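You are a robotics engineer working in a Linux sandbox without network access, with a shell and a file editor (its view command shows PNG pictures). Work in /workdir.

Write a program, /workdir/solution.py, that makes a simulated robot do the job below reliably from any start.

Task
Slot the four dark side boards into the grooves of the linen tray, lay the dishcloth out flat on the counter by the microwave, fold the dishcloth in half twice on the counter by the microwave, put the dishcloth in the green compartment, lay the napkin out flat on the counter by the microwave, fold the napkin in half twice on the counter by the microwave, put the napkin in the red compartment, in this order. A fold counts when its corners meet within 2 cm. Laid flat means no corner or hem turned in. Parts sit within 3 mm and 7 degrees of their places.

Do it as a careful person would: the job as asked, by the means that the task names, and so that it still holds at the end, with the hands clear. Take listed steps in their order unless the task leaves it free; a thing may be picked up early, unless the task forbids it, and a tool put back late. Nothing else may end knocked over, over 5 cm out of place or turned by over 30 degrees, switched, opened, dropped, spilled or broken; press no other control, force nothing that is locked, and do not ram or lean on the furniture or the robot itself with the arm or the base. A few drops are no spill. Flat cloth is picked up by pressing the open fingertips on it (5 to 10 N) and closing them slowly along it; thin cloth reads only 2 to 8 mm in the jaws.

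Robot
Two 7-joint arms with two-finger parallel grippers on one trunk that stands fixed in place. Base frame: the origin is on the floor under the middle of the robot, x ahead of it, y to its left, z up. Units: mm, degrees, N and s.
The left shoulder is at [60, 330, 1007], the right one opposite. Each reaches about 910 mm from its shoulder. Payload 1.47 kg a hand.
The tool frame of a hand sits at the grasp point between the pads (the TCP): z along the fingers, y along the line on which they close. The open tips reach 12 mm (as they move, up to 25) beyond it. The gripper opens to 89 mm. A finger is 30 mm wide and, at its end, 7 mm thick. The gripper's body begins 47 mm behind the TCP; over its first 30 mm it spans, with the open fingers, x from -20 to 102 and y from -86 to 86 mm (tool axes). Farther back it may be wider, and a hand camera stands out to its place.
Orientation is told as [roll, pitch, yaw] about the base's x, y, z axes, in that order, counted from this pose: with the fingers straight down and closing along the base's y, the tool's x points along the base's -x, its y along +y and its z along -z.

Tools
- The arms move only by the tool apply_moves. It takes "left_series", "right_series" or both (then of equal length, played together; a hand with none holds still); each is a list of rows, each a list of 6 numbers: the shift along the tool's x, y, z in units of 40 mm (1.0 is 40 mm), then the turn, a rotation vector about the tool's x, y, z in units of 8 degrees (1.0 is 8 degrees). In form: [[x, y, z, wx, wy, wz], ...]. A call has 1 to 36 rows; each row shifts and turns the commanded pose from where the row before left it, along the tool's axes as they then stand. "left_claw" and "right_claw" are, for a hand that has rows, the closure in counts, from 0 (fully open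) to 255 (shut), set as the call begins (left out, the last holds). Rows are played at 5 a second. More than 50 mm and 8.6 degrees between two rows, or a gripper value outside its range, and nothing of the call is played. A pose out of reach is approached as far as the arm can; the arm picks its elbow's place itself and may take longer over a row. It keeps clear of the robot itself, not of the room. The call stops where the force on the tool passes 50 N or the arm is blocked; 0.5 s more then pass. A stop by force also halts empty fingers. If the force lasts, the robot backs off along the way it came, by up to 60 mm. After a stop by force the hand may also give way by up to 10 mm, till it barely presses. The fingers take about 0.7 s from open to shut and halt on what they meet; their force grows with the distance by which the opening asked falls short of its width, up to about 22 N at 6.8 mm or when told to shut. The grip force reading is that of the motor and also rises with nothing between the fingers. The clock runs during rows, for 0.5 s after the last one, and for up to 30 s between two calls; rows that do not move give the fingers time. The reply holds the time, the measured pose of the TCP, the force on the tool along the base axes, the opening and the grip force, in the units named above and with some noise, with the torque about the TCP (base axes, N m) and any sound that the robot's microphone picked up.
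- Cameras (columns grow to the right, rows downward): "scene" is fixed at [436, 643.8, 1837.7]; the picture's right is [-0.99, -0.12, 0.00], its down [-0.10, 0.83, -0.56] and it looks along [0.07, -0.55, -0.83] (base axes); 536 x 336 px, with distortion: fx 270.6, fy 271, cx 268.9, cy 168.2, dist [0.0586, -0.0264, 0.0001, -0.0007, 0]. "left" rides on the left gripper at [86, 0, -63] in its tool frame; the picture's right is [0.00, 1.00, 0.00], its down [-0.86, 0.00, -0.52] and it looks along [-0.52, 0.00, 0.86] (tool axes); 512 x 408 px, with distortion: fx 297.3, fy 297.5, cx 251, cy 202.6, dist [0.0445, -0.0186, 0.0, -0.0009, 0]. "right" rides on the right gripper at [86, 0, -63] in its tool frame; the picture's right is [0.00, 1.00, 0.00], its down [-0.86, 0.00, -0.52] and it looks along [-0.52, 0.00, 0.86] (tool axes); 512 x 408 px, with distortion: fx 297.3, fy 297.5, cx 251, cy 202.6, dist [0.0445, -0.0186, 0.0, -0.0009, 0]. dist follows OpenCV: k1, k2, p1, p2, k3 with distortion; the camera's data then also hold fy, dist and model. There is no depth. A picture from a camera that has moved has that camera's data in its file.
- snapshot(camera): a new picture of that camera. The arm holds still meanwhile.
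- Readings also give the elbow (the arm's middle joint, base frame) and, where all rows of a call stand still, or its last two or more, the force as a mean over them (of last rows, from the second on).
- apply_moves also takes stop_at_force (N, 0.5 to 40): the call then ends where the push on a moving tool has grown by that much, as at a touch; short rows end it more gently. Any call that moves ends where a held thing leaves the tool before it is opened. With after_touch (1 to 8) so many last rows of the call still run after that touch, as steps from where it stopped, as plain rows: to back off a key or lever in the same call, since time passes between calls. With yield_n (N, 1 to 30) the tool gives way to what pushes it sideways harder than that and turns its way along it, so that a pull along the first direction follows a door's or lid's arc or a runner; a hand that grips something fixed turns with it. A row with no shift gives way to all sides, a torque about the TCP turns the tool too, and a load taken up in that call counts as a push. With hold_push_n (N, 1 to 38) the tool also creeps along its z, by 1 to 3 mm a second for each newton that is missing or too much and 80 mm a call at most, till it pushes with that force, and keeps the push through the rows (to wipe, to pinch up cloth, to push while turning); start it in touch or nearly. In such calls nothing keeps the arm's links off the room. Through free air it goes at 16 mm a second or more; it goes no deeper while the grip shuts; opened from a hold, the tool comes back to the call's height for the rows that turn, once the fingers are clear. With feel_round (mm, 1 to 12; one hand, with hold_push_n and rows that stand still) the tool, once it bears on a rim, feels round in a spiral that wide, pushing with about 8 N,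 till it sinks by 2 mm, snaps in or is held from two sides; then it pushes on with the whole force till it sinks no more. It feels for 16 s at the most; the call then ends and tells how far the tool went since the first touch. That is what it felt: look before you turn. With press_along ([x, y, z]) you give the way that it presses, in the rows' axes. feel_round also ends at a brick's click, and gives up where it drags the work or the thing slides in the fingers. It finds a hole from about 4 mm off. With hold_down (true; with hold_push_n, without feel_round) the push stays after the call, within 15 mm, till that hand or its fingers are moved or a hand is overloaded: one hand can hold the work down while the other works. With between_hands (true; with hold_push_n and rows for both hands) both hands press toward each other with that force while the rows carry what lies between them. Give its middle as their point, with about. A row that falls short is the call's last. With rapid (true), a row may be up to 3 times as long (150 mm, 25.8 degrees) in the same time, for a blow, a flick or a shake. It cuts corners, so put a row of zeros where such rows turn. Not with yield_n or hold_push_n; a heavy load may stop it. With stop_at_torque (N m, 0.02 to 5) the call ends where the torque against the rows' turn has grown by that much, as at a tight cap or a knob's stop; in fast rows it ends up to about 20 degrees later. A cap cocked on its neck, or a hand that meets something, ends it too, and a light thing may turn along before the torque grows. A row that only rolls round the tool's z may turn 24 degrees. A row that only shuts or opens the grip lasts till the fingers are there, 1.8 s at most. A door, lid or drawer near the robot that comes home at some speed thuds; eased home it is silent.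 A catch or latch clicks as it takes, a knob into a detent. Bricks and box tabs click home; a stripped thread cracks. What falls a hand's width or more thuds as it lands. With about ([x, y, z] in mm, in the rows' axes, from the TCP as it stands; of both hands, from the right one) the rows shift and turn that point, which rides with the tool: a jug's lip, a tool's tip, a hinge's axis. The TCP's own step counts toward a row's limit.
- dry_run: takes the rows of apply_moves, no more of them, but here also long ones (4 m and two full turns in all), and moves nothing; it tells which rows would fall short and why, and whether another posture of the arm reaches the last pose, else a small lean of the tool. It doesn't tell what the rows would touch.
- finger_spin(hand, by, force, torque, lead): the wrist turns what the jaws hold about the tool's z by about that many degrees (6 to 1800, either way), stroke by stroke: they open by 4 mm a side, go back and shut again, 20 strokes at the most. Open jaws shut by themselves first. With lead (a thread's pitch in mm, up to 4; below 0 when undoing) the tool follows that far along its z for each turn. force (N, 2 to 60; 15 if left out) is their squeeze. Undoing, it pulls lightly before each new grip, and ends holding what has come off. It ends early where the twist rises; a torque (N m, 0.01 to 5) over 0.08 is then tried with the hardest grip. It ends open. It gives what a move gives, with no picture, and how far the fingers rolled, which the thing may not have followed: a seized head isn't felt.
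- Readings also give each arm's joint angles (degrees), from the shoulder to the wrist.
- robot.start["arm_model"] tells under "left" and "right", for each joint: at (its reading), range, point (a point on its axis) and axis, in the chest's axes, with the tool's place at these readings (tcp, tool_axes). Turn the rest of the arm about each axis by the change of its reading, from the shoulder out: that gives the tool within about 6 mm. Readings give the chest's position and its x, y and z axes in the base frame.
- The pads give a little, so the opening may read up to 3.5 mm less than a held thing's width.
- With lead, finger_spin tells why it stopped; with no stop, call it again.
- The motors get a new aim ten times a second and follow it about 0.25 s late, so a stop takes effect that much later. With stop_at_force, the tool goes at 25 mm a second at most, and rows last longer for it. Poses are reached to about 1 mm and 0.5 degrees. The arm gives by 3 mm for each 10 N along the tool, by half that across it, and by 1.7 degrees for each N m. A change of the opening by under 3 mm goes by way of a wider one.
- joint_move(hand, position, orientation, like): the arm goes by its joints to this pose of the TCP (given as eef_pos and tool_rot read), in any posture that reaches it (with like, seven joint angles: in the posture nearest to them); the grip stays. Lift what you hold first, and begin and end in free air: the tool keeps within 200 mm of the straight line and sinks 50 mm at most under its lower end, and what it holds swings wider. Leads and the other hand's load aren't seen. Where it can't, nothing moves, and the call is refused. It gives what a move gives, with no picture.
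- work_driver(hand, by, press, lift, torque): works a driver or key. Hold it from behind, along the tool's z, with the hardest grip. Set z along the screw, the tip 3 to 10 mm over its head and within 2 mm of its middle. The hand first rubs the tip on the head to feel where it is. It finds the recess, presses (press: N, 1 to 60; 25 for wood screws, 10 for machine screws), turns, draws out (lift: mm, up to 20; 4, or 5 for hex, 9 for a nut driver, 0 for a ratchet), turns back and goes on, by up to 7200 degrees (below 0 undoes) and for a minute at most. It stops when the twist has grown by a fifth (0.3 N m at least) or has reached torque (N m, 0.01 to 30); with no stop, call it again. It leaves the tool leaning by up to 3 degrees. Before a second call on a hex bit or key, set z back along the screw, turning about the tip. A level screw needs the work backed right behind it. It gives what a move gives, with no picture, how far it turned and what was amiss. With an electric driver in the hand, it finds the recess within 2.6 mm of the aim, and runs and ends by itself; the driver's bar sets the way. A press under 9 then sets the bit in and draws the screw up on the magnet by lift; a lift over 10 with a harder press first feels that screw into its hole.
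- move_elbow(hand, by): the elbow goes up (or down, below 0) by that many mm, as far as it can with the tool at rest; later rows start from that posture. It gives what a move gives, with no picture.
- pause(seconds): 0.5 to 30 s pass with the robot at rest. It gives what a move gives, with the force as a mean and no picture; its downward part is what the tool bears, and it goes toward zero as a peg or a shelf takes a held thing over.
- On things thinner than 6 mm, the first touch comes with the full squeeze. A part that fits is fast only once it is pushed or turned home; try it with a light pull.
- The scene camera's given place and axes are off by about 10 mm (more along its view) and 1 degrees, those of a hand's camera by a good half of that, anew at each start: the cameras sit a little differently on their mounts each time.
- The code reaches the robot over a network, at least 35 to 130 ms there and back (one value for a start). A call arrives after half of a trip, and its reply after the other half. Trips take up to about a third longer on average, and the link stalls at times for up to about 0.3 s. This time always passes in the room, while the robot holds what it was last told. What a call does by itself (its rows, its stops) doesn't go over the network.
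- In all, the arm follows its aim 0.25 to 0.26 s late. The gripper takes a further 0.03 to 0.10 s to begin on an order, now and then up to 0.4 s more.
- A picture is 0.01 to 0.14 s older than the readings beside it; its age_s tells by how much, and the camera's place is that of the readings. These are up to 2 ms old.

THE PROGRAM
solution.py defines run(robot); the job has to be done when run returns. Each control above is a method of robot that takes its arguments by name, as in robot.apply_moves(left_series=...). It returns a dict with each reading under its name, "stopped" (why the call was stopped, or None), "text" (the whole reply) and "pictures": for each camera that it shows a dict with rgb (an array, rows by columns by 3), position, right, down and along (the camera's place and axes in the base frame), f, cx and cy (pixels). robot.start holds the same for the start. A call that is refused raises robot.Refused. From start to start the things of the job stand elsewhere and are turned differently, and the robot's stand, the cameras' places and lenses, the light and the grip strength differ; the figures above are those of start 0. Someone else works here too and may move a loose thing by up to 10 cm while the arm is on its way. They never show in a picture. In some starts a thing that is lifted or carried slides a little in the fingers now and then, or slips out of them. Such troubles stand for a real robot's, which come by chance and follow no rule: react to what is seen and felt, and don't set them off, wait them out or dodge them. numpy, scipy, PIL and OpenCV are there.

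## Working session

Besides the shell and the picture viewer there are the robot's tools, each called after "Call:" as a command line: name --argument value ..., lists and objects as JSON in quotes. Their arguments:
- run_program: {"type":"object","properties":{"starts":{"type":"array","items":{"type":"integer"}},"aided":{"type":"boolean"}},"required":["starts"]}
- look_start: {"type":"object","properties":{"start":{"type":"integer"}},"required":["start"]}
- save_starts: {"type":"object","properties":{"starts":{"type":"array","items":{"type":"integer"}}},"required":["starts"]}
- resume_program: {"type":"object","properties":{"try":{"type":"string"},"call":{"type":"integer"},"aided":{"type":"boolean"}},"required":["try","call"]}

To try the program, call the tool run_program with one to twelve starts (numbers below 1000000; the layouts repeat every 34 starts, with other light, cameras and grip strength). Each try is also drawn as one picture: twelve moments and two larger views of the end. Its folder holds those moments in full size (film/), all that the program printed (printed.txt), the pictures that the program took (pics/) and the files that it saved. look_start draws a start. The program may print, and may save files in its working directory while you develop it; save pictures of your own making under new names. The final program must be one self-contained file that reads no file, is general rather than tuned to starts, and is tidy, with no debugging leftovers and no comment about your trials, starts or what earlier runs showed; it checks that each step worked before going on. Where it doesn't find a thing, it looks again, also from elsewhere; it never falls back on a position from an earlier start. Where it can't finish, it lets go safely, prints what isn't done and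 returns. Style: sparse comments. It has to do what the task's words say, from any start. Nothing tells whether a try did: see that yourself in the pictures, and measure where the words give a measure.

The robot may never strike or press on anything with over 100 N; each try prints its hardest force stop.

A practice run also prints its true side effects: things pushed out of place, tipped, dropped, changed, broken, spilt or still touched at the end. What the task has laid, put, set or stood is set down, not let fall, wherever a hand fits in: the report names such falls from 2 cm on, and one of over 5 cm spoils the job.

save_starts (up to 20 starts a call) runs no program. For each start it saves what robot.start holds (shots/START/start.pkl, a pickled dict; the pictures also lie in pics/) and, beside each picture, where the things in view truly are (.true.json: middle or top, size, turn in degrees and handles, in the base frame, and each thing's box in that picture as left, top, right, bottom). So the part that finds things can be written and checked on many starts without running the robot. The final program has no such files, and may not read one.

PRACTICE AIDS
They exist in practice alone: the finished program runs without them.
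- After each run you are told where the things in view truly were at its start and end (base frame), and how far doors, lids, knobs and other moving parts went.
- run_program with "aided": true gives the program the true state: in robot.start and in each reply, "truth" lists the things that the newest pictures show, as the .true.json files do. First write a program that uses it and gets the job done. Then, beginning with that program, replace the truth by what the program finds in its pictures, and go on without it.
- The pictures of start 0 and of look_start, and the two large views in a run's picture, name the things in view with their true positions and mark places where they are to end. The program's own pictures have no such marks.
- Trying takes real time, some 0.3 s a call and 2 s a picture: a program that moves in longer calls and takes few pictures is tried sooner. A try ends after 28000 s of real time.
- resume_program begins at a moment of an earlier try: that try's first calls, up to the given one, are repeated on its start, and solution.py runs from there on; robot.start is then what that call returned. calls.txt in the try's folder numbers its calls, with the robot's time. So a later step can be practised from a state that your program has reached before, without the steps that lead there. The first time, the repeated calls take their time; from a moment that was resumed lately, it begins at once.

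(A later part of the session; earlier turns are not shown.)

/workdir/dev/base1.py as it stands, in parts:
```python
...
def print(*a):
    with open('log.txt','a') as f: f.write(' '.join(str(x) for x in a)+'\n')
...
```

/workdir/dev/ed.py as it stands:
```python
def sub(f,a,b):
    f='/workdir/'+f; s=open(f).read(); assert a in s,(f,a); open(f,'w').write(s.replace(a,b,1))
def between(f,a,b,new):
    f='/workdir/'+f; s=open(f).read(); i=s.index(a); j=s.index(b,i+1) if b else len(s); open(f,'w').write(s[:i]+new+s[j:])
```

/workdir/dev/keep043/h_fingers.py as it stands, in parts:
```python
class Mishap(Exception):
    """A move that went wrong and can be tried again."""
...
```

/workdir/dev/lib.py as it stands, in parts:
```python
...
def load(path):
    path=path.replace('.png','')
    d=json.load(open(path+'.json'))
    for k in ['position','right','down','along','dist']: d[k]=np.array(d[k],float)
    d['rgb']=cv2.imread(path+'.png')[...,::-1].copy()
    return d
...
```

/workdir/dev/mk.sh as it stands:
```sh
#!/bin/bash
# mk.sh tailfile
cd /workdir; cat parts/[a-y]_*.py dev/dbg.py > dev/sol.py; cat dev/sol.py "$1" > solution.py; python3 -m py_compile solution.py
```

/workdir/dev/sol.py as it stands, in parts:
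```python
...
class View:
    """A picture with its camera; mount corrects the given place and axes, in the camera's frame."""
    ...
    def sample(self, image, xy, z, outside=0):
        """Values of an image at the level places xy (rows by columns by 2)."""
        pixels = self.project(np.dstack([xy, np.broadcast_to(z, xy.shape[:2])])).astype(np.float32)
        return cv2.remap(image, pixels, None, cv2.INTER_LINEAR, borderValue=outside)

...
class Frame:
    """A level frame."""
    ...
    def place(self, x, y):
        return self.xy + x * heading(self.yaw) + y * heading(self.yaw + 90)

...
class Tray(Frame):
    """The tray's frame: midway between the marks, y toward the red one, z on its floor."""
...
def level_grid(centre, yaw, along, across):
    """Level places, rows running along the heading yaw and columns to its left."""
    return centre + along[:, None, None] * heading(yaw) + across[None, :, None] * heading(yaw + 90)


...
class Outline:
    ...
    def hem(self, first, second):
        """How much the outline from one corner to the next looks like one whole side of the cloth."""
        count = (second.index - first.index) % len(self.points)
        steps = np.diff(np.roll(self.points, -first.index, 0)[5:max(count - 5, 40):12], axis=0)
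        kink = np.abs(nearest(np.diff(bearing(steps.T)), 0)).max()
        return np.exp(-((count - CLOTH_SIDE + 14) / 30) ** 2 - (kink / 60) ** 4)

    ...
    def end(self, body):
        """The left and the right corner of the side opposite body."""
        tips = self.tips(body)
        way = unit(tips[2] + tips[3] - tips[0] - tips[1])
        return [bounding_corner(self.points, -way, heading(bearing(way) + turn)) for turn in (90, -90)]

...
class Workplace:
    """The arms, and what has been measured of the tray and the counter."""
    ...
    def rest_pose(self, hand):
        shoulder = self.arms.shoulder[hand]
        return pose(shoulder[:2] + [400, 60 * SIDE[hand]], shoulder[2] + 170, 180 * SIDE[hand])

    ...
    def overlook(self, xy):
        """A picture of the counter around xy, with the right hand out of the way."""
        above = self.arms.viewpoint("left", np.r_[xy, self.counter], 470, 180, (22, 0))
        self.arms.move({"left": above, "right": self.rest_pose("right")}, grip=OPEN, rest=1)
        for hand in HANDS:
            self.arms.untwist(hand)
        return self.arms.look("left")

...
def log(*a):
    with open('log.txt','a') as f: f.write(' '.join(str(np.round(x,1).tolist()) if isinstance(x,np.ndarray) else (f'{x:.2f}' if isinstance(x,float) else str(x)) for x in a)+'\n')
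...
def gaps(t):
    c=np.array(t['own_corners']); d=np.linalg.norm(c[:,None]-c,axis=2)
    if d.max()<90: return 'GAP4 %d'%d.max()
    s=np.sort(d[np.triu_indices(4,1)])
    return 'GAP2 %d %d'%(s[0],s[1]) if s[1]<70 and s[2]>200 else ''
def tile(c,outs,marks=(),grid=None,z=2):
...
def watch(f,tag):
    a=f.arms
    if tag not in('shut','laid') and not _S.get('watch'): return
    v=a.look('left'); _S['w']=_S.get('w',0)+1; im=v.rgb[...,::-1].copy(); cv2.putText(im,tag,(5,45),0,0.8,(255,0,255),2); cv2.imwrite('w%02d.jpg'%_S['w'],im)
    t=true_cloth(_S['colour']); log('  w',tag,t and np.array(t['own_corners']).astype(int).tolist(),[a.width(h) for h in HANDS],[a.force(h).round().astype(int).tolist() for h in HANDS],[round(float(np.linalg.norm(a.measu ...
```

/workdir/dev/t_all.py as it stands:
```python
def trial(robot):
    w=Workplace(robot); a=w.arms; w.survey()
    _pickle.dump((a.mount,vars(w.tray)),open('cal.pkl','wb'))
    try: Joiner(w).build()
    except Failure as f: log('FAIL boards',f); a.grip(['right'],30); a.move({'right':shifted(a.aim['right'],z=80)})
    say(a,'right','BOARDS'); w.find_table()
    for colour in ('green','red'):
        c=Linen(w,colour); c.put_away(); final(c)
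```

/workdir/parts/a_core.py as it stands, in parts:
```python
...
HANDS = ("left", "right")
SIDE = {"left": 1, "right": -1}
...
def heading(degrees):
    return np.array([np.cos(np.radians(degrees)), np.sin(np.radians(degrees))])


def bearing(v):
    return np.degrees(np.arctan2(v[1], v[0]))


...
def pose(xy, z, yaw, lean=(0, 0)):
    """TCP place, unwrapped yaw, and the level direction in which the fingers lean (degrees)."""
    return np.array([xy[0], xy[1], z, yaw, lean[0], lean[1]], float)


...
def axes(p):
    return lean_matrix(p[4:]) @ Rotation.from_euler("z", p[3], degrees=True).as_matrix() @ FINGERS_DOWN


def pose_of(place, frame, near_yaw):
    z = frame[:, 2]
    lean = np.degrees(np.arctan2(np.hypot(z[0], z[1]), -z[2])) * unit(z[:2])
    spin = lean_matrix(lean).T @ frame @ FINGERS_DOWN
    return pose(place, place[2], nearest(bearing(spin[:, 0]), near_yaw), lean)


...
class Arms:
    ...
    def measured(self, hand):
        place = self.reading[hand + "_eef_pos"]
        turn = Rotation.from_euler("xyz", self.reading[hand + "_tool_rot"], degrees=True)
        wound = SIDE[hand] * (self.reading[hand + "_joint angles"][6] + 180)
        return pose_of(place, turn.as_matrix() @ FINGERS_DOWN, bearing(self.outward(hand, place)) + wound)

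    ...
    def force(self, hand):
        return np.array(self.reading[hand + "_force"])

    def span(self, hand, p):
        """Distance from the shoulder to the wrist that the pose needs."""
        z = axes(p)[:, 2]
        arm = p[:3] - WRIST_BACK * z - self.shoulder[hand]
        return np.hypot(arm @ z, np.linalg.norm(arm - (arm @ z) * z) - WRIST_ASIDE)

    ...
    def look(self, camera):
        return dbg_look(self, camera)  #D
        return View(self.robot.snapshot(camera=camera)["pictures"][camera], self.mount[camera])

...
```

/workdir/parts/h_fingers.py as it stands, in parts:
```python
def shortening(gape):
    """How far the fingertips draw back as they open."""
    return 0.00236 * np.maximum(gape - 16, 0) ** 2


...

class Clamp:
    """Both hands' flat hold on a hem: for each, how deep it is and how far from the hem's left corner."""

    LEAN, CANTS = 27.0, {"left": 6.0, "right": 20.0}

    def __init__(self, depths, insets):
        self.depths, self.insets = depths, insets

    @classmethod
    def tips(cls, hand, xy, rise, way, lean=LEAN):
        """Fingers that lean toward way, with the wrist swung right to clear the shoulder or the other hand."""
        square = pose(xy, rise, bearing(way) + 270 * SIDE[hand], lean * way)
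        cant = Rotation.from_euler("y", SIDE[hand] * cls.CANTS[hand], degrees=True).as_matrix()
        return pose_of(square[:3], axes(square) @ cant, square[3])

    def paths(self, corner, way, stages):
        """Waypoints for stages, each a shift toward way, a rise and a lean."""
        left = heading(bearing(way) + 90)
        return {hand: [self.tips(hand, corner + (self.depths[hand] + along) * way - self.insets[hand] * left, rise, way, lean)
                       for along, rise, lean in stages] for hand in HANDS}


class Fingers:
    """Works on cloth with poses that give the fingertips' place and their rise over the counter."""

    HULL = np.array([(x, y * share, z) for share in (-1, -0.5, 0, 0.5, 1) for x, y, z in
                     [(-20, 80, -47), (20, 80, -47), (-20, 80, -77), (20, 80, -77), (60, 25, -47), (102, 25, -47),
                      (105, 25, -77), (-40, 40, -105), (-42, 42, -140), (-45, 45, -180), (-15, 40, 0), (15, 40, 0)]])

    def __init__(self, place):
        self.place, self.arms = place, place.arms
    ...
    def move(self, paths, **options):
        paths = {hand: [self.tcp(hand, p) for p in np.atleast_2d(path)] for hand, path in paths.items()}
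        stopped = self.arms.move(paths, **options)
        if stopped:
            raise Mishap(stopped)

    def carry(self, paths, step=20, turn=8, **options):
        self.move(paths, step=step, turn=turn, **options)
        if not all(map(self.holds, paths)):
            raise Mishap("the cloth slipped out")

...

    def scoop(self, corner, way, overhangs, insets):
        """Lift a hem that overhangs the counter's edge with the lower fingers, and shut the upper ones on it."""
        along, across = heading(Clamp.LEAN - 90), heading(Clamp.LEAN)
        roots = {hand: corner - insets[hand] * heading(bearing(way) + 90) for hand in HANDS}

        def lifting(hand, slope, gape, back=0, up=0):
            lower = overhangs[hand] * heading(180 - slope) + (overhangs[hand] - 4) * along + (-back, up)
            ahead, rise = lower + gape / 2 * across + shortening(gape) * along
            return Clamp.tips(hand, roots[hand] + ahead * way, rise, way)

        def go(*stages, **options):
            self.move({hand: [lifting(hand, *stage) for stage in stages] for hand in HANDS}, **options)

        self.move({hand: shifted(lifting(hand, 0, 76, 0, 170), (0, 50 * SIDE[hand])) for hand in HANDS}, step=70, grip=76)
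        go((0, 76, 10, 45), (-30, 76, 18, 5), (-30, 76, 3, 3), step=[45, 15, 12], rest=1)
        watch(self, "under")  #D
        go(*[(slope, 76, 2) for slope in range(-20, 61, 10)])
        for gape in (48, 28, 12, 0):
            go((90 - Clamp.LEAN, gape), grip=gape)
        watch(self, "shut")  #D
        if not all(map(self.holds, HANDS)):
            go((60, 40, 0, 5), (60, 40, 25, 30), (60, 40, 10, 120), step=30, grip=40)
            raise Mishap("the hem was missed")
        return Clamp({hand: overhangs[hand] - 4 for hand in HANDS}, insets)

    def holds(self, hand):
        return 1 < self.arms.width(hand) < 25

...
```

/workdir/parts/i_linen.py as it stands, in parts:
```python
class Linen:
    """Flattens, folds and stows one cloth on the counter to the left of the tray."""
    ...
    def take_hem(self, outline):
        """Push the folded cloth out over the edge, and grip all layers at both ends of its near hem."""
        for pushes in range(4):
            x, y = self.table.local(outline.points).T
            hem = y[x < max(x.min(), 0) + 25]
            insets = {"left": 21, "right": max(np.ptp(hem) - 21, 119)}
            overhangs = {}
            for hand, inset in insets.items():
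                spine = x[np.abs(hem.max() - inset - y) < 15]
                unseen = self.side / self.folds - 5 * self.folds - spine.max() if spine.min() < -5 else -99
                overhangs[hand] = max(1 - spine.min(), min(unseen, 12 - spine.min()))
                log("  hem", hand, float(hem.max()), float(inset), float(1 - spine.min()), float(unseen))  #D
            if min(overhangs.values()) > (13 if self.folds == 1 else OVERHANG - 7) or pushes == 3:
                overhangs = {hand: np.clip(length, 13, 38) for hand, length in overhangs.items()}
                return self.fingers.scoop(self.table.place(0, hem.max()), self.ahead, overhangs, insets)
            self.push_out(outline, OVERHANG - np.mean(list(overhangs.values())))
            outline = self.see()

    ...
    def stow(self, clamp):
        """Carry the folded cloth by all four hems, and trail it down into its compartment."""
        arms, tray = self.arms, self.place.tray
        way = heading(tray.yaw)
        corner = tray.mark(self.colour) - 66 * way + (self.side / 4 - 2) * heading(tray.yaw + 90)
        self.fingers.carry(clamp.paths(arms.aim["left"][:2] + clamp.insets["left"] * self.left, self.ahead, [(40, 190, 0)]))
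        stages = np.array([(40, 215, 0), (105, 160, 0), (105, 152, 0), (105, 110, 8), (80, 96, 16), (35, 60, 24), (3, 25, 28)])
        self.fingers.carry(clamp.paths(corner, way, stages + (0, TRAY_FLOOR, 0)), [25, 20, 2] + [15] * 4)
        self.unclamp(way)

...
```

```bash
cd /workdir; cat dev/story.py dev/tiles.py dev/pk.py; python3 dev/story.py 043 | cut -c1-420; python3 dev/story.py 045 | cut -c1-420; ls runs | cut -d_ -f1 | uniq -c | tail -12 | tr '\n' ' '
```

```text
import sys,glob,re
# story.py run [starts]
for d in sorted(glob.glob(f'/workdir/runs/{sys.argv[1]}_start*'),key=lambda d:int(d.split('start')[-1])):
    s=d.split('start')[-1]
    if len(sys.argv)>2 and s not in sys.argv[2].split(','): continue
    o=[]
    for l in open(d+'/log.txt'):
        w=l.split()
        if not w: continue
        if l.startswith(('see#','final#')):
            m=re.search(r'\]\] ([0-9.]+) \d+ ?(GAP.*)?',l); o.append(('#' if l[0]=='s' else 'FINAL#')+w[0].split('#')[1]+':'+((m.group(2) or m.group(1)[2:]).replace('GAP','G').replace(' ','/') if m else ''))
        elif w[0]=='do': o.append(w[1][0].upper()+('' if w[1]!='spread' else '+' if not l.strip().endswith(('-1.0]','-1]')) else '-'))
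        elif w[0] in('MISHAP','FAIL','NOTE'): o.append('['+l.strip()[len(w[0])+1:][:46]+']')
        elif w[0]=='STOP': o.append('[STOP]')
        elif w[0]=='SHORT': o.append('[short '+l.split('] ')[1][0]+']')
        elif w[0]=='close': o.append('c'+w[1])
        elif 'Failure:' in l or 'Error' in l or 'Refused' in l: o.append('['+l.strip().split('Failure: ')[-1][:70]+']')
    print(s+':',' '.join(o))
import sys,glob,cv2,numpy as np
# tiles.py run starts(comma) [scale] [cols] [first:last]
run=sys.argv[1]; sc=float(sys.argv[3]) if len(sys.argv)>3 else 0.36; cols=int(sys.argv[4]) if len(sys.argv)>4 else 10
lo,hi=(map(int,sys.argv[5].split(':')) if len(sys.argv)>5 else (1,999))
rows=[]
for s in sys.argv[2].split(','):
    ims=[]
    for f in sorted(glob.glob(f'/workdir/runs/{run}_start{s}/tile*.jpg'),key=lambda f:int(f.split('tile')[-1][:-4]))[lo-1:hi]:
        a=cv2.imread(f)[30:570]; a=cv2.resize(a,(int(500*sc),int(540*sc)),interpolation=cv2.INTER_AREA)
        cv2.putText(a,s+'#'+f.split('tile')[-1][:-4],(2,a.shape[0]-4),0,0.4,(0,255,255),1); ims.append(a)
    while len(ims)%cols: ims.append(np.zeros_like(ims[0]))
    rows+=[np.hstack(ims[i:i+cols]) for i in range(0,len(ims),cols)]
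cv2.imwrite('/workdir/dev/v.png',np.vstack(rows))
import sys,cv2,numpy as np
# pk.py run cols scale start#tile ... (packet region; F for final)
run=sys.argv[1]; cols=int(sys.argv[2]); sc=float(sys.argv[3]); ims=[]
for k in sys.argv[4:]:
    s,n=k.split('#'); a=cv2.imread(f'/workdir/runs/{run}_start{s}/tile{int(n.strip("F")):02d}.jpg')
    a=cv2.resize(a[50:550],(250,250),interpolation=cv2.INTER_AREA) if 'F' in n else a[325:575,250:500]
    a=cv2.resize(a,None,fx=sc,fy=sc,interpolation=cv2.INTER_CUBIC); cv2.putText(a,k,(2,14),0,0.5,(255,0,255),1); ims.append(a)
while len(ims)%cols: ims.append(np.zeros_like(ims[0]))
cv2.imwrite('/workdir/dev/v.png',np.vstack([np.hstack(ims[i:i+cols]) for i in range(0,len(ims),cols)]))
34: #1:26 D #2:71 D #3:80 S- #4:97 I #5:99 I #6:99 #7:G2/11/13 #9:G4/14 #10:G4/16 FINAL#11:G4/18 #12:20 D #13:28 D #14:32 S+ #15:38 S- #16:44 D #17:44 D #18:46 D #19:46 D #20:46 D #21:45 S- #22:49 D #23:48 S+ [short r] [short r] #24:41 D #25:44 D [it could not be laid flat and folded]
35: #1:26 D [short l] #2:59 D #3:74 S- S- #4:95 I #5:99 I #6:98 S+ #7:61 S- #8:97 I #9:98 I #10:99 #11:G2/12/13 #13:G4/13 #14:G4/25 FINAL#15:G4/15 #16:20 D #17:27 D #18:36 S- #19:94 I #20:96 I #21:97 [the pinch came up empty] #22:94 #23:G2/17/45 #25:G4/37 #26:G4/38 FINAL#27:G4/54
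37: #1:26 D #2:59 D #3:55 D #4:77 S- S+ D #5:81 S- D #6:82 S- #7:98 I #8:99 I #9:99 #10:G2/5/10 #12:G4/13 #13:G4/16 FINAL#14:G4/17 #15:20 D [the pinch came up empty] #16:21 D #17:29 S+ #18:35 S- #19:44 D #20:46 D #21:46 S- #22:52 D #23:54 S- #24:96 I #25:97 I #26:97 #27:G2/5/18 #29:30 D [it could not be laid flat and folded]
39: #1:26 D #2:59 D #3:63 D #4:82 S- #5:96 I #6:99 I #7:99 S+ S- #8:97 I #9:95 I #10:97 I #11:99 S+ S+ #12:55 D #13:61 D #14:55 S+ [it could not be laid flat and folded]
43: #1:26 D #2:70 D #3:79 S- #4:97 I #5:98 I #6:98 #7:G2/4/13 #9:G4/12 #10:G4/17 FINAL#11:G4/12 #12:20 D #13:28 D #14:32 D #15:49 S- #16:96 I #17:97 I #18:98 #19:G2/12/13 #21:G4/24 #22:G4/31 FINAL#23:G4/50
48: #1:26 D #2:59 D #3:62 D #4:82 S- #5:97 I #6:00 I #7:00 #8:G2/11/18 #10:G4/19 #11:G4/26 [STOP] [stopped in row 30 (right hand): the force on t] #12:G4/59 D #13:G4/60 D #14:G4/64 D #15:G4/64 D #16:G4/61 D [it could not be laid flat and folded]
56: #1:26 D #2:71 S- #3:98 I #4:99 I #5:00 #6:G2/9/14 #8:G4/13 #9:G4/21 FINAL#10:G4/64 #11:20 D #12:28 D #13:32 S- #14:95 I #15:96 I #16:96 #17:G2/9/16 #19:G4/84 #20:G4/83 FINAL#21:G4/86
67: #1:26 D #2:59 D #3:76 S- S- D #4:79 S+ D #5:83 S- S- D #6:82 D #7:83 D #8:83 S- #9:93 I #10:97 I #11:98 #12:G2/8/12 #14:G4/72 #15:G4/73 FINAL#16:G4/71 #17:20 D #18:28 S+ #19:34 S- #20:43 D #21:44 D #22:46 D #23:46 S- #24:93 I #25:98 I #26:98 I #27:97 #28:G2/14/31 #30:G4/32 #31:G4/34 #32:G4/34 FINAL#33:G4/30
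2: #1:26 D #2:59 D #3:62 S+ [short r] [short r] #4:38 D #5:37 D #6:38 S #7:29 D #8:32 D #9:39 D #10:39 D #11:39 S- #12:69 S- #13:95 I #14:97 I #15:98 I #16:98 #17:G2/10/11 #18:G2/4/9 #20:G4/47 #21:G4/49 #22:G4/49 #23:G4/49 FINAL#24:24 #25:20 D #26:29 S- [short l] [short l] #27:91 I #28:93 I #29:98 #30:G2/5/18 #31:G2/1/15 #33:36 D #34:34 D #35:33 D #36:35 D #37:34 S #38:24 D #39:24 D #40:25 D #41:31 D #42:32 S- #43:50
7: [boards a side board could not be picked up] #1:26 D #2:71 S- #3:96 I #4:99 I #5:00 #6:G2/8/12 #7:G2/5/6 #9:G4/7 #10:G4/8 #11:G4/8 FINAL#12:G4/12 #13:20 D [the pinch came up empty] #14:21 D #15:28 D #16:29 D #17:45 S+ S- #18:94 I #19:97 I #20:97 #21:G2/10/21 #22:G2/10/20 #24:28 #25:27 FINAL#26:26
15: [boards a side board could not be picked up] #1:26 D #2:59 D #3:64 S- #4:73 D #5:80 S- #6:85 S- #7:86 I #8:86 I #9:92 I #10:93 #11:G2/8/13 #12:G2/3/4 #14:G4/4 #15:G4/5 FINAL#16:G4/9 #17:20 D #18:32 D #19:33 S- #20:93 I #21:96 I #22:96 I #23:97 #24:G2/18/45 #25:G2/18/40 [the hem was missed] #26:G2/17/42 #27:G2/17/40 #29:28 D #30:29 S+ [STOP] [stopped in row 19 (right hand): the held thing] #31:28 D #32:29 D #33:30
22: #1:26 D #2:62 D #3:71 S+ #4:53 S- [STOP] [stopped in row 9 (right hand): the arm was blo] [STOP] #5:53 D #6:48 S+ #7:47 S #8:31 D #9:34 S- #10:96 I #11:96 I #12:98 #13:G2/20/23 #14:G2/17/20 #16:27 D #17:27 S #18:G4/61 D #19:G4/69 D #20:G4/84 D #21:30 D #22:35 D [it could not be laid flat and folded]
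26: #1:26 D #2:69 S- #3:96 I #4:97 I #5:98 #6:G2/10/12 #7:G2/5/7 #9:G4/13 #10:G4/13 FINAL#11:G4/30 #12:20 D #13:28 D #14:33 S+ #15:37 S- #16:43 D #17:50 D #18:51 S+ #19:63 S- #20:93 I #21:95 I #22:93 I #23:98 S- #24:97 I #25:91 I #26:94 I #27:99 S- #28:97 I #29:98 I #30:98 I #31:00 S- [it could not be laid flat and folded]
34: [boards slot] #1:26 D #2:65 S- #3:95 I #4:98 I #5:99 #6:G2/13/22 #7:G2/9/21 #9:G4/66 #10:G4/65 FINAL#11:24 #12:20 D #13:28 D #14:32 S+ #15:37 S- #16:44 D #17:46 S+ #18:60 S- #19:97 I #20:98 I #21:98 #22:G2/14/15 #23:G2/10/17 #25:G4/19 #26:G4/19 FINAL#27:G4/20
35: #1:26 D #2:59 D #3:60 S+ [the pinch came up empty] #4:55 S+ #5:58 S- #6:73 D #7:74 S- #8:99 I #9:99 I #10:00 #11:G2/9/18 #12:G2/7/21 #14:G4/83 D #15:G4/86 D #16:G4/81 S #17:34 D #18:35 D #19:38 D #20:48 D #21:59 S- #22:80 D [it could not be laid flat and folded]
37: [boards slot] #1:26 D #2:30 D #3:33 D #4:37 D #5:50 S- D #6:66 S- #7:97 I #8:98 I #9:99 #10:G2/10/17 #11:G2/4/12 #13:G4/46 D #14:G4/40 S #15:G4/72 D #16:G4/68 D #17:G4/68 S- [STOP] [stopped in row 6 (right hand): the held thing ] #18:30 D #19:30 S+ #20:31 S #21:41 S- #22:56 D [it could not be laid flat and folded]
39: #1:26 D #2:59 D #3:60 D #4:71 S+ #5:52 S- #6:97 I #7:97 I #8:97 #9:G2/12/18 #10:G2/9/10 #12:G4/16 #13:G4/16 #14:G4/16 #15:G4/16 FINAL#16:G4/33 #17:20 D #18:29 D #19:32 D #20:48 S+ S- #21:93 I #22:96 I #23:96 #24:G2/9/24 #25:G2/8/23 #27:36 D #28:36 S+ #29:30 S- #30:33 S- #31:35 S #32:29 D #33:33 D #34:37 D #35:36 S- D #36:37 S- #37:87 S+ #38:59 S- [it could not be laid flat and folded]
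48: #1:26 D #2:59 D #3:63 S- #4:96 I #5:98 I [short l] #6:99 [short l] #7:G2/8/10 #8:G2/4/6 #10:G4/15 #11:G4/15 #12:G4/15 FINAL#13:G4/19 #14:20 D #15:28 D #16:32 D #17:49 S+ #18:61 S- #19:95 I #20:97 I #21:98 #22:G2/8/13 #23:G2/8/10 #25:G4/15 #26:G4/21 FINAL#27:25
56: [boards slot] #1:26 D #2:72 D #3:76 S- #4:95 I #5:99 I #6:99 #7:G2/10/15 #8:G2/6/7 #10:G4/16 #11:G4/16 FINAL#12:30 #13:20 D #14:28 D #15:32 S- #16:93 I #17:97 I #18:97 I #19:97 #20:G2/16/37 #21:G2/16/32 [the hem was missed] #22:G2/15/32 #23:G2/17/31 [STOP] [stopped in row 1 (right hand): the held thing ] #24:G2/16/31 #25:G2/16/31 [the cloth slipped out] #26:35 D #27:33 S- [short l] [short r] [short l] [short r] #
67: [boards slot] #1:26 D #2:60 D #3:60 D #4:73 S- S+ D #5:79 S- D #6:82 S+ S- D #7:84 S- S+ S+ #8:54 S- #9:74 S- #10:74 S #11:39 D #12:48 D #13:47 D #14:54 D #15:54 D #16:57 D #17:59 D #18:58 D #19:60 D #20:63 D [it could not be laid flat and folded]
      1 034       1 035       8 036       8 037       1 038       1 039       1 040       1 041       8 042       8 043       1 044      12 045 
```

```bash
cd /workdir; cat dev/fl.py | head -30; python3 - <<'P'
import glob,re,pickle,numpy as np
for d in sorted(glob.glob('runs/045_start*'),key=lambda d:int(d.split('start')[-1])):
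    L=open(d+'/log.txt').read().split('\n'); hem={}; last=''
    T=pickle.load(open(d+'/k001.pkl','rb'))['tray']
    for i,l in enumerate(L):
        if l.startswith('see#'): last=l
        if l.startswith('  hem'): w=l.split(); hem[w[1]]=(round(float(w[4])),round(float(w[5])))
        if l.startswith('  w shut'):
            m=re.search(r'\]\] (\[[0-9., ]+\])',l) or re.search(r'None (\[[0-9., ]+\])',l)
            c=np.array(eval(re.search(r'\[\[.*\]\]',last).group(0)))-np.r_[T['xy'],T['z']]
            c=c[c[:,0]<30][:,[0,2]].round().astype(int).tolist()
            nxt=next((x for x in L[i:] if x.startswith(('see#','final#'))),'')
            print(d[14:],'G4' if 'GAP4' in last else 'G2',hem['left'],hem['right'],c,m and m.group(1),'->',' '.join(nxt.split(']]')[-1].split()))
P
```

```text
import sys,re,ast,numpy as np
# fl.py run start lo hi : fold log in table coordinates
OFF={**{k:(50,50) for k in (3,7,8,12,20,23,25)},**{k:(-50,50) for k in (5,15,30)},14:(-50,-50),33:(0,100)}
run=sys.argv[1]
for a in sys.argv[2:]:
    s,lo,hi=map(int,a.split(':')); o=np.array([*OFF.get(s%34,(0,0)),0])+[360,270,910]; n=0; print('==',s)
    for l in open(f'/workdir/runs/{run}_start{s}/log.txt'):
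        m=re.match(r'(see|final)#(\d+)',l)
        if m: n=int(m.group(2))
        if not lo<=n<=hi or l.startswith(('shut','  fold','  flat','untw','tray','  mid r','  ends')): continue
        if n==hi and not m: continue
        k=re.search(r'\[\[\d+, -?\d+, \d{3,4}\].*?\]\]',l)
        if k: l=l.replace(k.group(0),' '.join('%d,%d,%d'%tuple(c) for c in np.array(ast.literal_eval(k.group(0)))-o))
        l=re.sub(r' t [0-9.]+( \d{4,})?','',l); l=re.sub(r' rt \d+ \[.*?\]','',l); l=re.sub(r' q \[.*','',l); l=re.sub(r'\.00?\b','',l).replace(', ',',')
        if l.startswith('crease'): l='cr'+l.split(',')[2].split(']')[0]
        if l.startswith('  hem'): l='hem '+'/'.join('%d'%float(x) for x in l.split()[2:])
        print(('\n' if m or l.startswith('  w') else ' | ')+l.strip(),end='')
    print()
2 G2 (22, 17) (23, 17) [[-23, -15], [-14, -12]] [3.4, 3.1] -> 0.28 938 GAP4 47
2 G4 (15, 2) (27, 8) [[1, 3], [-8, -13], [9, 4], [-3, 0]] [1.8, 3.9] -> 0.24 991
2 G2 (21, 23) (19, 20) [[-23, -9], [-10, -16]] [1.5, 2.4] -> 0.36 943
7 G2 (26, 19) (23, 14) [[-23, -4], [-26, -4]] [2.7, 3.3] -> 0.26 932 GAP4 7
7 G4 (20, 18) (19, 18) [[-20, 12], [-13, 10], [-14, 12], [-14, 7]] [6.8, 4.3] -> 0.26 949 GAP4 12
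7 G2 (14, 14) (21, 17) [[-15, 0], [-1, -14]] [2.1, 2.5] -> 0.28 935
7 G2 (24, 15) (24, 11) [[-25, 1], [-17, -12], [5, 7]] [3.0, 3.3] -> 0.26 957
15 G2 (16, 8) (21, 13) [[-14, -1], [-14, -1]] [3.2, 2.6] -> 0.26 932 GAP4 4
15 G4 (17, 16) (27, 22) [[-14, 7], [-13, 8], [-14, 10], [-12, 6]] [4.5, 4.1] -> 0.26 946 GAP4 9
15 G2 (21, 11) (18, 18) [[-27, -14], [-9, -12]] [3.2, 0.1] -> 0.51 925 GAP2 17 42
15 G2 (16, 18) (19, 25) [[-18, -27], [-9, -13]] [2.5, 3.7] -> 0.28 939
22 G2 (17, 17) (24, 18) [[-16, -20], [-18, -5]] [1.8, 10.2] -> 0.27 944
26 G2 (24, 16) (17, 16) [[-24, -4], [-17, -1]] [2.5, 3.9] -> 0.26 930 GAP4 13
26 G4 (21, 10) (21, 13) [[-20, 5], [-17, 10], [-9, 1], [-15, 1]] [4.0, 11.1] -> 0.26 949 GAP4 30
34 G2 (19, 18) (25, 16) [[-21, -24], [-17, -6]] [9.2, 4.2] -> 0.27 936 GAP4 66
34 G4 (26, 19) (23, 19) [[21, 3], [-24, 4], [-13, -2], [-22, -17]] [2.6, 7.0] -> 0.24 964
34 G2 (21, 17) (24, 16) [[-19, 1], [-20, 6]] [1.9, 1.8] -> 0.26 928 GAP4 19
34 G4 (21, 23) (29, 26) [[-12, 2], [-15, 8], [-19, 13], [-2, 8]] [4.1, 2.6] -> 0.26 944 GAP4 20
35 G2 (17, 19) (23, 16) [[-4, -26], [-15, -10]] [1.5, 3.8] -> 0.31 932 GAP4 83
37 G2 (23, 17) (18, 16) [[-22, -15], [-23, -3]] [2.2, 4.9] -> 0.27 939 GAP4 46
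39 G2 (22, 12) (21, 15) [[-25, -6], [-15, -2]] [4.5, 8.0] -> 0.26 936 GAP4 16
39 G4 (16, 7) (24, 9) [[-12, 5], [-13, 7], [-6, 1], [-13, 2]] [3.8, 9.1] -> 0.26 954 GAP4 33
39 G2 (17, 25) (23, 21) [[-23, -14], [-16, -23]] [2.2, 3.0] -> 0.36 941
48 G2 (23, 19) (21, 17) [[-17, 0], [-20, 1]] [2.2, 2.4] -> 0.27 932 GAP4 15
48 G4 (24, 18) (19, 18) [[-22, 10], [-9, 5], [-13, 7], [-15, 4]] [4.4, 4.8] -> 0.27 949 GAP4 19
48 G2 (22, 13) (25, 20) [[-10, 1], [-18, 2]] [2.9, 2.2] -> 0.27 927 GAP4 15
48 G4 (30, 26) (27, 25) [[-22, -13], [-22, 8], [-21, 7], [-25, -3]] [3.2, 2.9] -> 0.25 948
56 G2 (23, 20) (22, 18) [[-20, -1], [-23, 0]] [2.9, 3.8] -> 0.26 936 GAP4 16
56 G4 (26, 29) (33, 31) [[-23, 0], [-19, 3], [-23, 4], [-14, 1]] [2.0, 3.4] -> 0.30 956
56 G2 (16, 15) (19, 19) [[-23, -18], [-7, -13]] [0.8, 2.5] -> 0.51 925 GAP2 15 32
56 G2 (13, 20) (17, 26) [[-20, -25], [-6, -17]] [1.3, 8.5] -> 0.35 954
56 G2 (14, 23) (20, 23) [[-14, -26], [-14, -18]] [3.4, 3.2] -> 0.29 932 GAP4 69
56 G4 (14, 18) (22, 21) [[6, 3], [-11, -15], [-10, -5], [-27, -15]] [4.1, 2.1] -> 0.29 953 GAP4 75
```

```bash
cd /workdir; for f in dev/t_e{1,2,3,4,5,6,7,8,9,10,11,12,13,14,15,16,17}.py; do echo "$f: $(grep -oE 'def [a-z_0-9]+' $f | cut -c5- | tr '\n' ' ')"; done; grep -n -A14 "def iron\|def smooth" dev/h_linen_old.py dev/i_linen_037.py | cut -d- -f3- | cut -c1-160 | head -50; cat dev/irons.py | head -20; python3 dev/irons.py 045 | cut -c1-150 | head -50
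```

```text
dev/t_e1.py: trial 
dev/t_e2.py: tr arc tipat fold1 fold2 stow trial 
dev/t_e3.py: trial 
dev/t_e4.py: trial 
dev/t_e5.py: own pinch2 fold1 fold2 stow trial 
dev/t_e6.py: own pinch2 fold1 fold2 stow trial fold1 fold2 
dev/t_e7.py: trial 
dev/t_e8.py: stow at trial 
dev/t_e9.py: trial 
dev/t_e10.py: trial 
dev/t_e11.py: trial 
dev/t_e12.py: trial 
dev/t_e13.py: trial 
dev/t_e14.py: trial 
dev/t_e15.py: trial close 
dev/t_e16.py: ff close trial 
dev/t_e17.py: trial let_go 
import sys,glob,re,ast,numpy as np
for d in sorted(glob.glob(f'/workdir/runs/{sys.argv[1]}_start*')):
    prev=None;act=None;o=[];z=[]
    for l in open(d+'/log.txt'):
        if l.startswith('calib'): z.append(float(l.split('] ')[1].split()[0]))
        if l.startswith('see#'):
            m=re.search(r'\[\[.*\]\]',l)
            if not m: continue
            c=np.array(ast.literal_eval(m.group(0)))
            if act=='iron': o.append(int(np.linalg.norm((c-prev)[:,:2],axis=1).min()))
            if act=='S-': o.append('far%d'%np.sort(c[:,0])[2:].mean())
            prev=c;act=None
        if l.startswith('  do'): act=l.split()[1]; act='S-' if act=='spread' and l.strip().endswith(('-1.0]','-1]')) else act
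    print(d[-2:],round(np.mean(z)-16,1),o)
15 910.0 ['far586', 'far640', 'far593', 0, 30, 6, 'far637', 51, 0, 0]
t2 910.6 ['far714', 'far670', 0, 1, 0, 'far677', 14, 6, 'far668', 'far667', 'far672', 4]
22 910.1 ['far650', 'far676', 11, 12]
26 909.9 ['far677', 7, 0, 'far651', 'far672', 54, 14, 13, 'far664', 48, 4, 30, 'far665', 43, 19, 22]
34 909.8 ['far675', 8, 35, 'far659', 'far672', 15, 1]
35 909.4 ['far615', 'far669', 0, 5, 'far654']
37 909.8 ['far723', 12, 11, 'far476', 'far663']
39 910.0 ['far621', 13, 12, 'far632', 19, 0, 'far622', 'far611', 'far616']
48 911.6 ['far627', 41, 0, 'far628', 7, 0]
56 910.3 ['far666', 19, 0, 'far690', 51, 0, 0, 'far606', 'far677', 0, 15]
67 910.3 ['far622', 'far620']
t7 910.8 ['far720', 16, 0, 'far739', 26, 0]
```

```bash
cd /workdir; cat > dev/cz.py <<'P'
# cz.py run scale start#tile... : zoom on the true corners (far left, far right, near left, near right)
import sys,glob,pickle; sys.path.insert(0,'/workdir/dev')
from sol import *
run=sys.argv[1]; which=[int(c) for c in sys.argv[2]]; cols=int(sys.argv[3]); ims=[]
for k in sys.argv[4:]:
    s,n=k.split('#')
    d=next(d for d in (pickle.load(open(f,'rb')) for f in sorted(glob.glob(f'/workdir/runs/{run}_start{s}/k*.pkl'))) if d['tile']==int(n) and d['kind']=='see')
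    v=View(d['picture'],d['mount']); c=np.array(d['truth']['own_corners']); m=c.mean(0)
    for w in which:
        sx,sy=[(1,1),(1,-1),(-1,1),(-1,-1)][w]; p=c[np.argmax((c-m)[:,:2]@[sx,sy])]
        a=np.arange(40,-40,-0.5); im=v.sample(v.rgb,level_grid(p[:2]-[22*sx,22*sy],0,a,a),912)[...,::-1].copy()
        cv2.putText(im,'%s z%d'%(k,p[2]-910),(2,12),0,0.42,(255,0,0),1); cv2.circle(im,(80-44*sy,80-44*sx),2,(0,255,255),-1); ims.append(im)
while len(ims)%cols: ims.append(ims[0]*0)
cv2.imwrite('/workdir/dev/v.png',np.vstack([np.hstack(ims[i:i+cols]) for i in range(0,len(ims),cols)]))
P
dev/mk.sh dev/t_all.py; python3 dev/cz.py 045 01 8 7#18 7#20 15#20 15#23 39#21 39#23 56#16 56#19 2#27 2#29 48#19 48#21 34#3 34#5 22#10 22#12
```

```text
(no output)
```

View /workdir/dev/v.png

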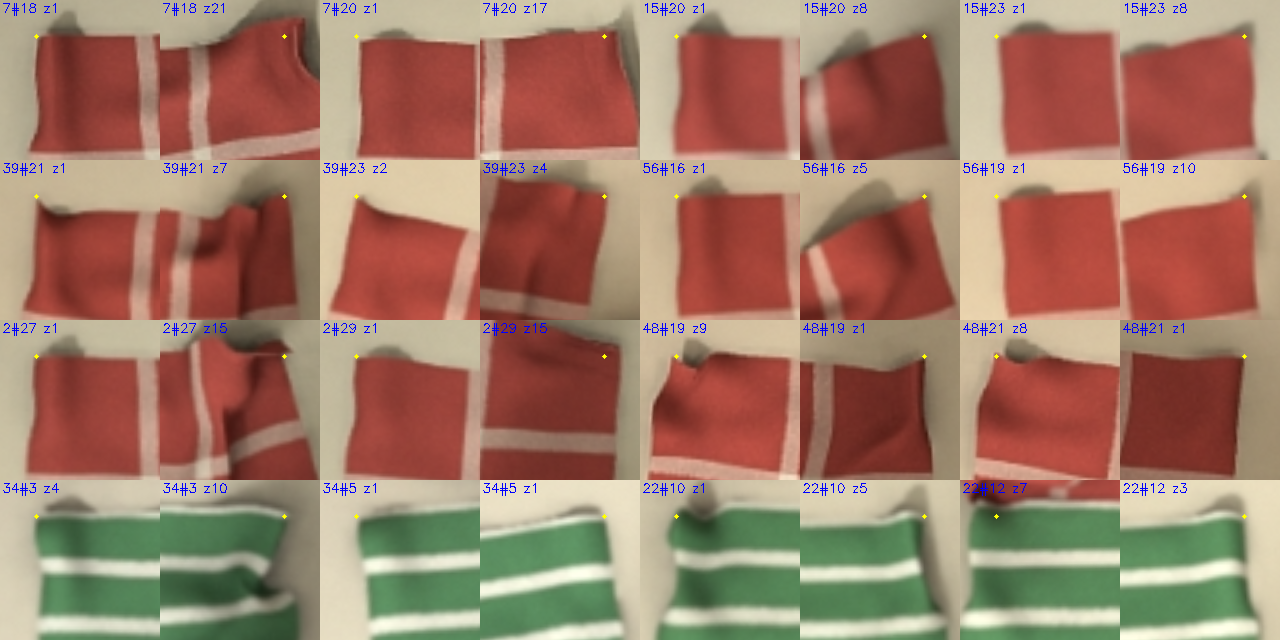

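```bash
cd /workdir; mkdir -p dev/keep045; cp parts/h_fingers.py parts/i_linen.py dev/keep045/; python3 - <<'P'
import sys; sys.path.insert(0,'dev')
from ed import *
between('parts/h_fingers.py','class Clamp:','class Fingers:','''class Clamp:
    """Both hands' flat hold on the ends of a hem: for each, how deep it is and how far from the left end."""

    CANT = 45.0

    def __init__(self, depths, insets):
        self.depths, self.insets = depths, insets

    @staticmethod
    def tips(hand, xy, rise, way, lean, cant=CANT, gape=0):
        """The pads' plane leans toward way, the wrist is canted outward in it, and the lower pad's corner is at xy."""
        square = pose(xy, rise, bearing(way) + 90 * SIDE[hand], lean * way)
        frame = axes(square) @ Rotation.from_euler("y", cant, degrees=True).as_matrix()
        middle = square[:3] + frame @ [15, SIDE[hand] * gape / 2, shortening(gape)]
        return pose_of(middle - [0, 0, 15 * frame[2, 0]], frame, square[3])

    def paths(self, corner, way, stages):
        """Waypoints for stages, each a shift toward way, a rise and a lean."""
        left = heading(bearing(way) + 90)
        return {hand: [self.tips(hand, corner + (self.depths[hand] + along) * way - self.insets[hand] * left, rise, way, lean)
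                       for along, rise, lean in stages] for hand in HANDS}


''')
between('parts/h_fingers.py','    def scoop(','    def holds(','''    def scoop(self, corner, way, overhangs, insets):
        """From both sides, slide a finger under a hem that overhangs the counter's edge, turn it up, and shut on it."""
        left = heading(bearing(way) + 90)

        def go(gape, *stages, **options):
            self.move({hand: [Clamp.tips(hand, corner + ahead * way + (aside * SIDE[hand] - insets[hand]) * left,
                                         rise, way, lean, cant, gape) for ahead, aside, rise, lean, cant in stages]
                       for hand in HANDS}, grip=gape, **options)

        go(70, (-20, 110, 170, 10, 45), (-20, 80, 50, 25, 72), (-14, 50, 0, 70, 72), (-4, 42, -34, 70, 72),
           (-4, 0, -34, 70, 72), step=[70, 45, 30, 17, 14], turn=16)
        watch(self, "under")  #D
        go(70, (-6, 0, -22, 70, 72), (-12, 0, -12, 70, 72), (-11, 0, -4, 70, 72), (-3, 0, -3, 66, 72), (-2, 0, 1, 50, 72), step=7, turn=10)
        watch(self, "raised")  #D
        go(44, (-2, 0, 2, 35, 72), (-2, 0, 2, 35, Clamp.CANT), step=8, turn=10)
        for gape in (26, 12, 0):
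            go(gape, (-2, 0, 2, 35, Clamp.CANT))
        watch(self, "shut")  #D
        if not all(map(self.holds, HANDS)):
            go(30, (-14, 0, -5, 35, Clamp.CANT), (-25, 30, 25, 35, Clamp.CANT), (-20, 50, 120, 10, Clamp.CANT), step=30)
            raise Mishap("the hem was missed")
        return Clamp({hand: overhangs[hand] - 3 for hand in HANDS}, insets)

''')
sub('parts/i_linen.py','insets = {"left": 21, "right": max(np.ptp(hem) - 21, 119)}','insets = {"left": 18, "right": max(np.ptp(hem) - 14, 122)}')
sub('parts/i_linen.py','(105, 110, 8), (80, 96, 16), (35, 60, 24), (3, 25, 28)])','(105, 110, 6), (80, 96, 12), (35, 62, 18), (5, 34, 20)])')
P
cat > dev/t_k1.py <<'P'
def trial(robot):
    w=Workplace(robot); a=w.arms
    T=next(t for t in robot.start['truth'] if t['name']=='linen tray'); o=np.array(T['centre'][:2])-[505,-145]
    w.tray=Tray(*T['centre'][:2],926,0); w.counter=910; w.table=Frame(*(o+[360,270]),910,0); w.left_edge=230
    a.move({h:w.rest_pose(h) for h in HANDS})
    c=Linen(w,'green'); c.folds=1; _S['colour']='green'; _S['c']=c
    w.overlook(w.table.place(120,-70))
    play=a.play
    def p2(tr,op):
        r=play(tr,op)
        if len(tr)==2: log(a.reading['clock'],*[(round(float(np.linalg.norm(a.measured(h)-tr[h][-1]))),round(float(np.linalg.norm(a.force(h)))),round(a.span(h,tr[h][-1])),[round(q) for q in a.reading[h+'_joint angles']]) for h in HANDS])
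        return r
    a.play=p2
    c.fingers.holds=lambda h:True
    def wt(f,tag):
        log(tag)
        if tag in('under','shut'): a.look('scene'); a.look('left')
    globals()['watch']=wt
    k=c.fingers.scoop(w.table.place(0,-35),c.ahead,{'left':20,'right':20},{'left':18,'right':122})
    c.fingers.carry(k.paths(w.table.place(32,-35),c.ahead,[(-110, 120, 15), (-165, 225, 0), (-125, 135, 0)]),40)
    c.fingers.carry(k.paths(w.table.place(32,-35),c.ahead,[(-20, 95, -6),(196, 110, -6)]),40)
    c.fingers.carry(k.paths(w.table.place(32,-35),c.ahead,[(75, 75, -4),(38, 46, 27), (4, 18, 36)]),40)
    c.stow(k)
    w.overlook(w.table.place(120,-70))
P
dev/mk.sh dev/t_k1.py
```

```text
(no output)
```

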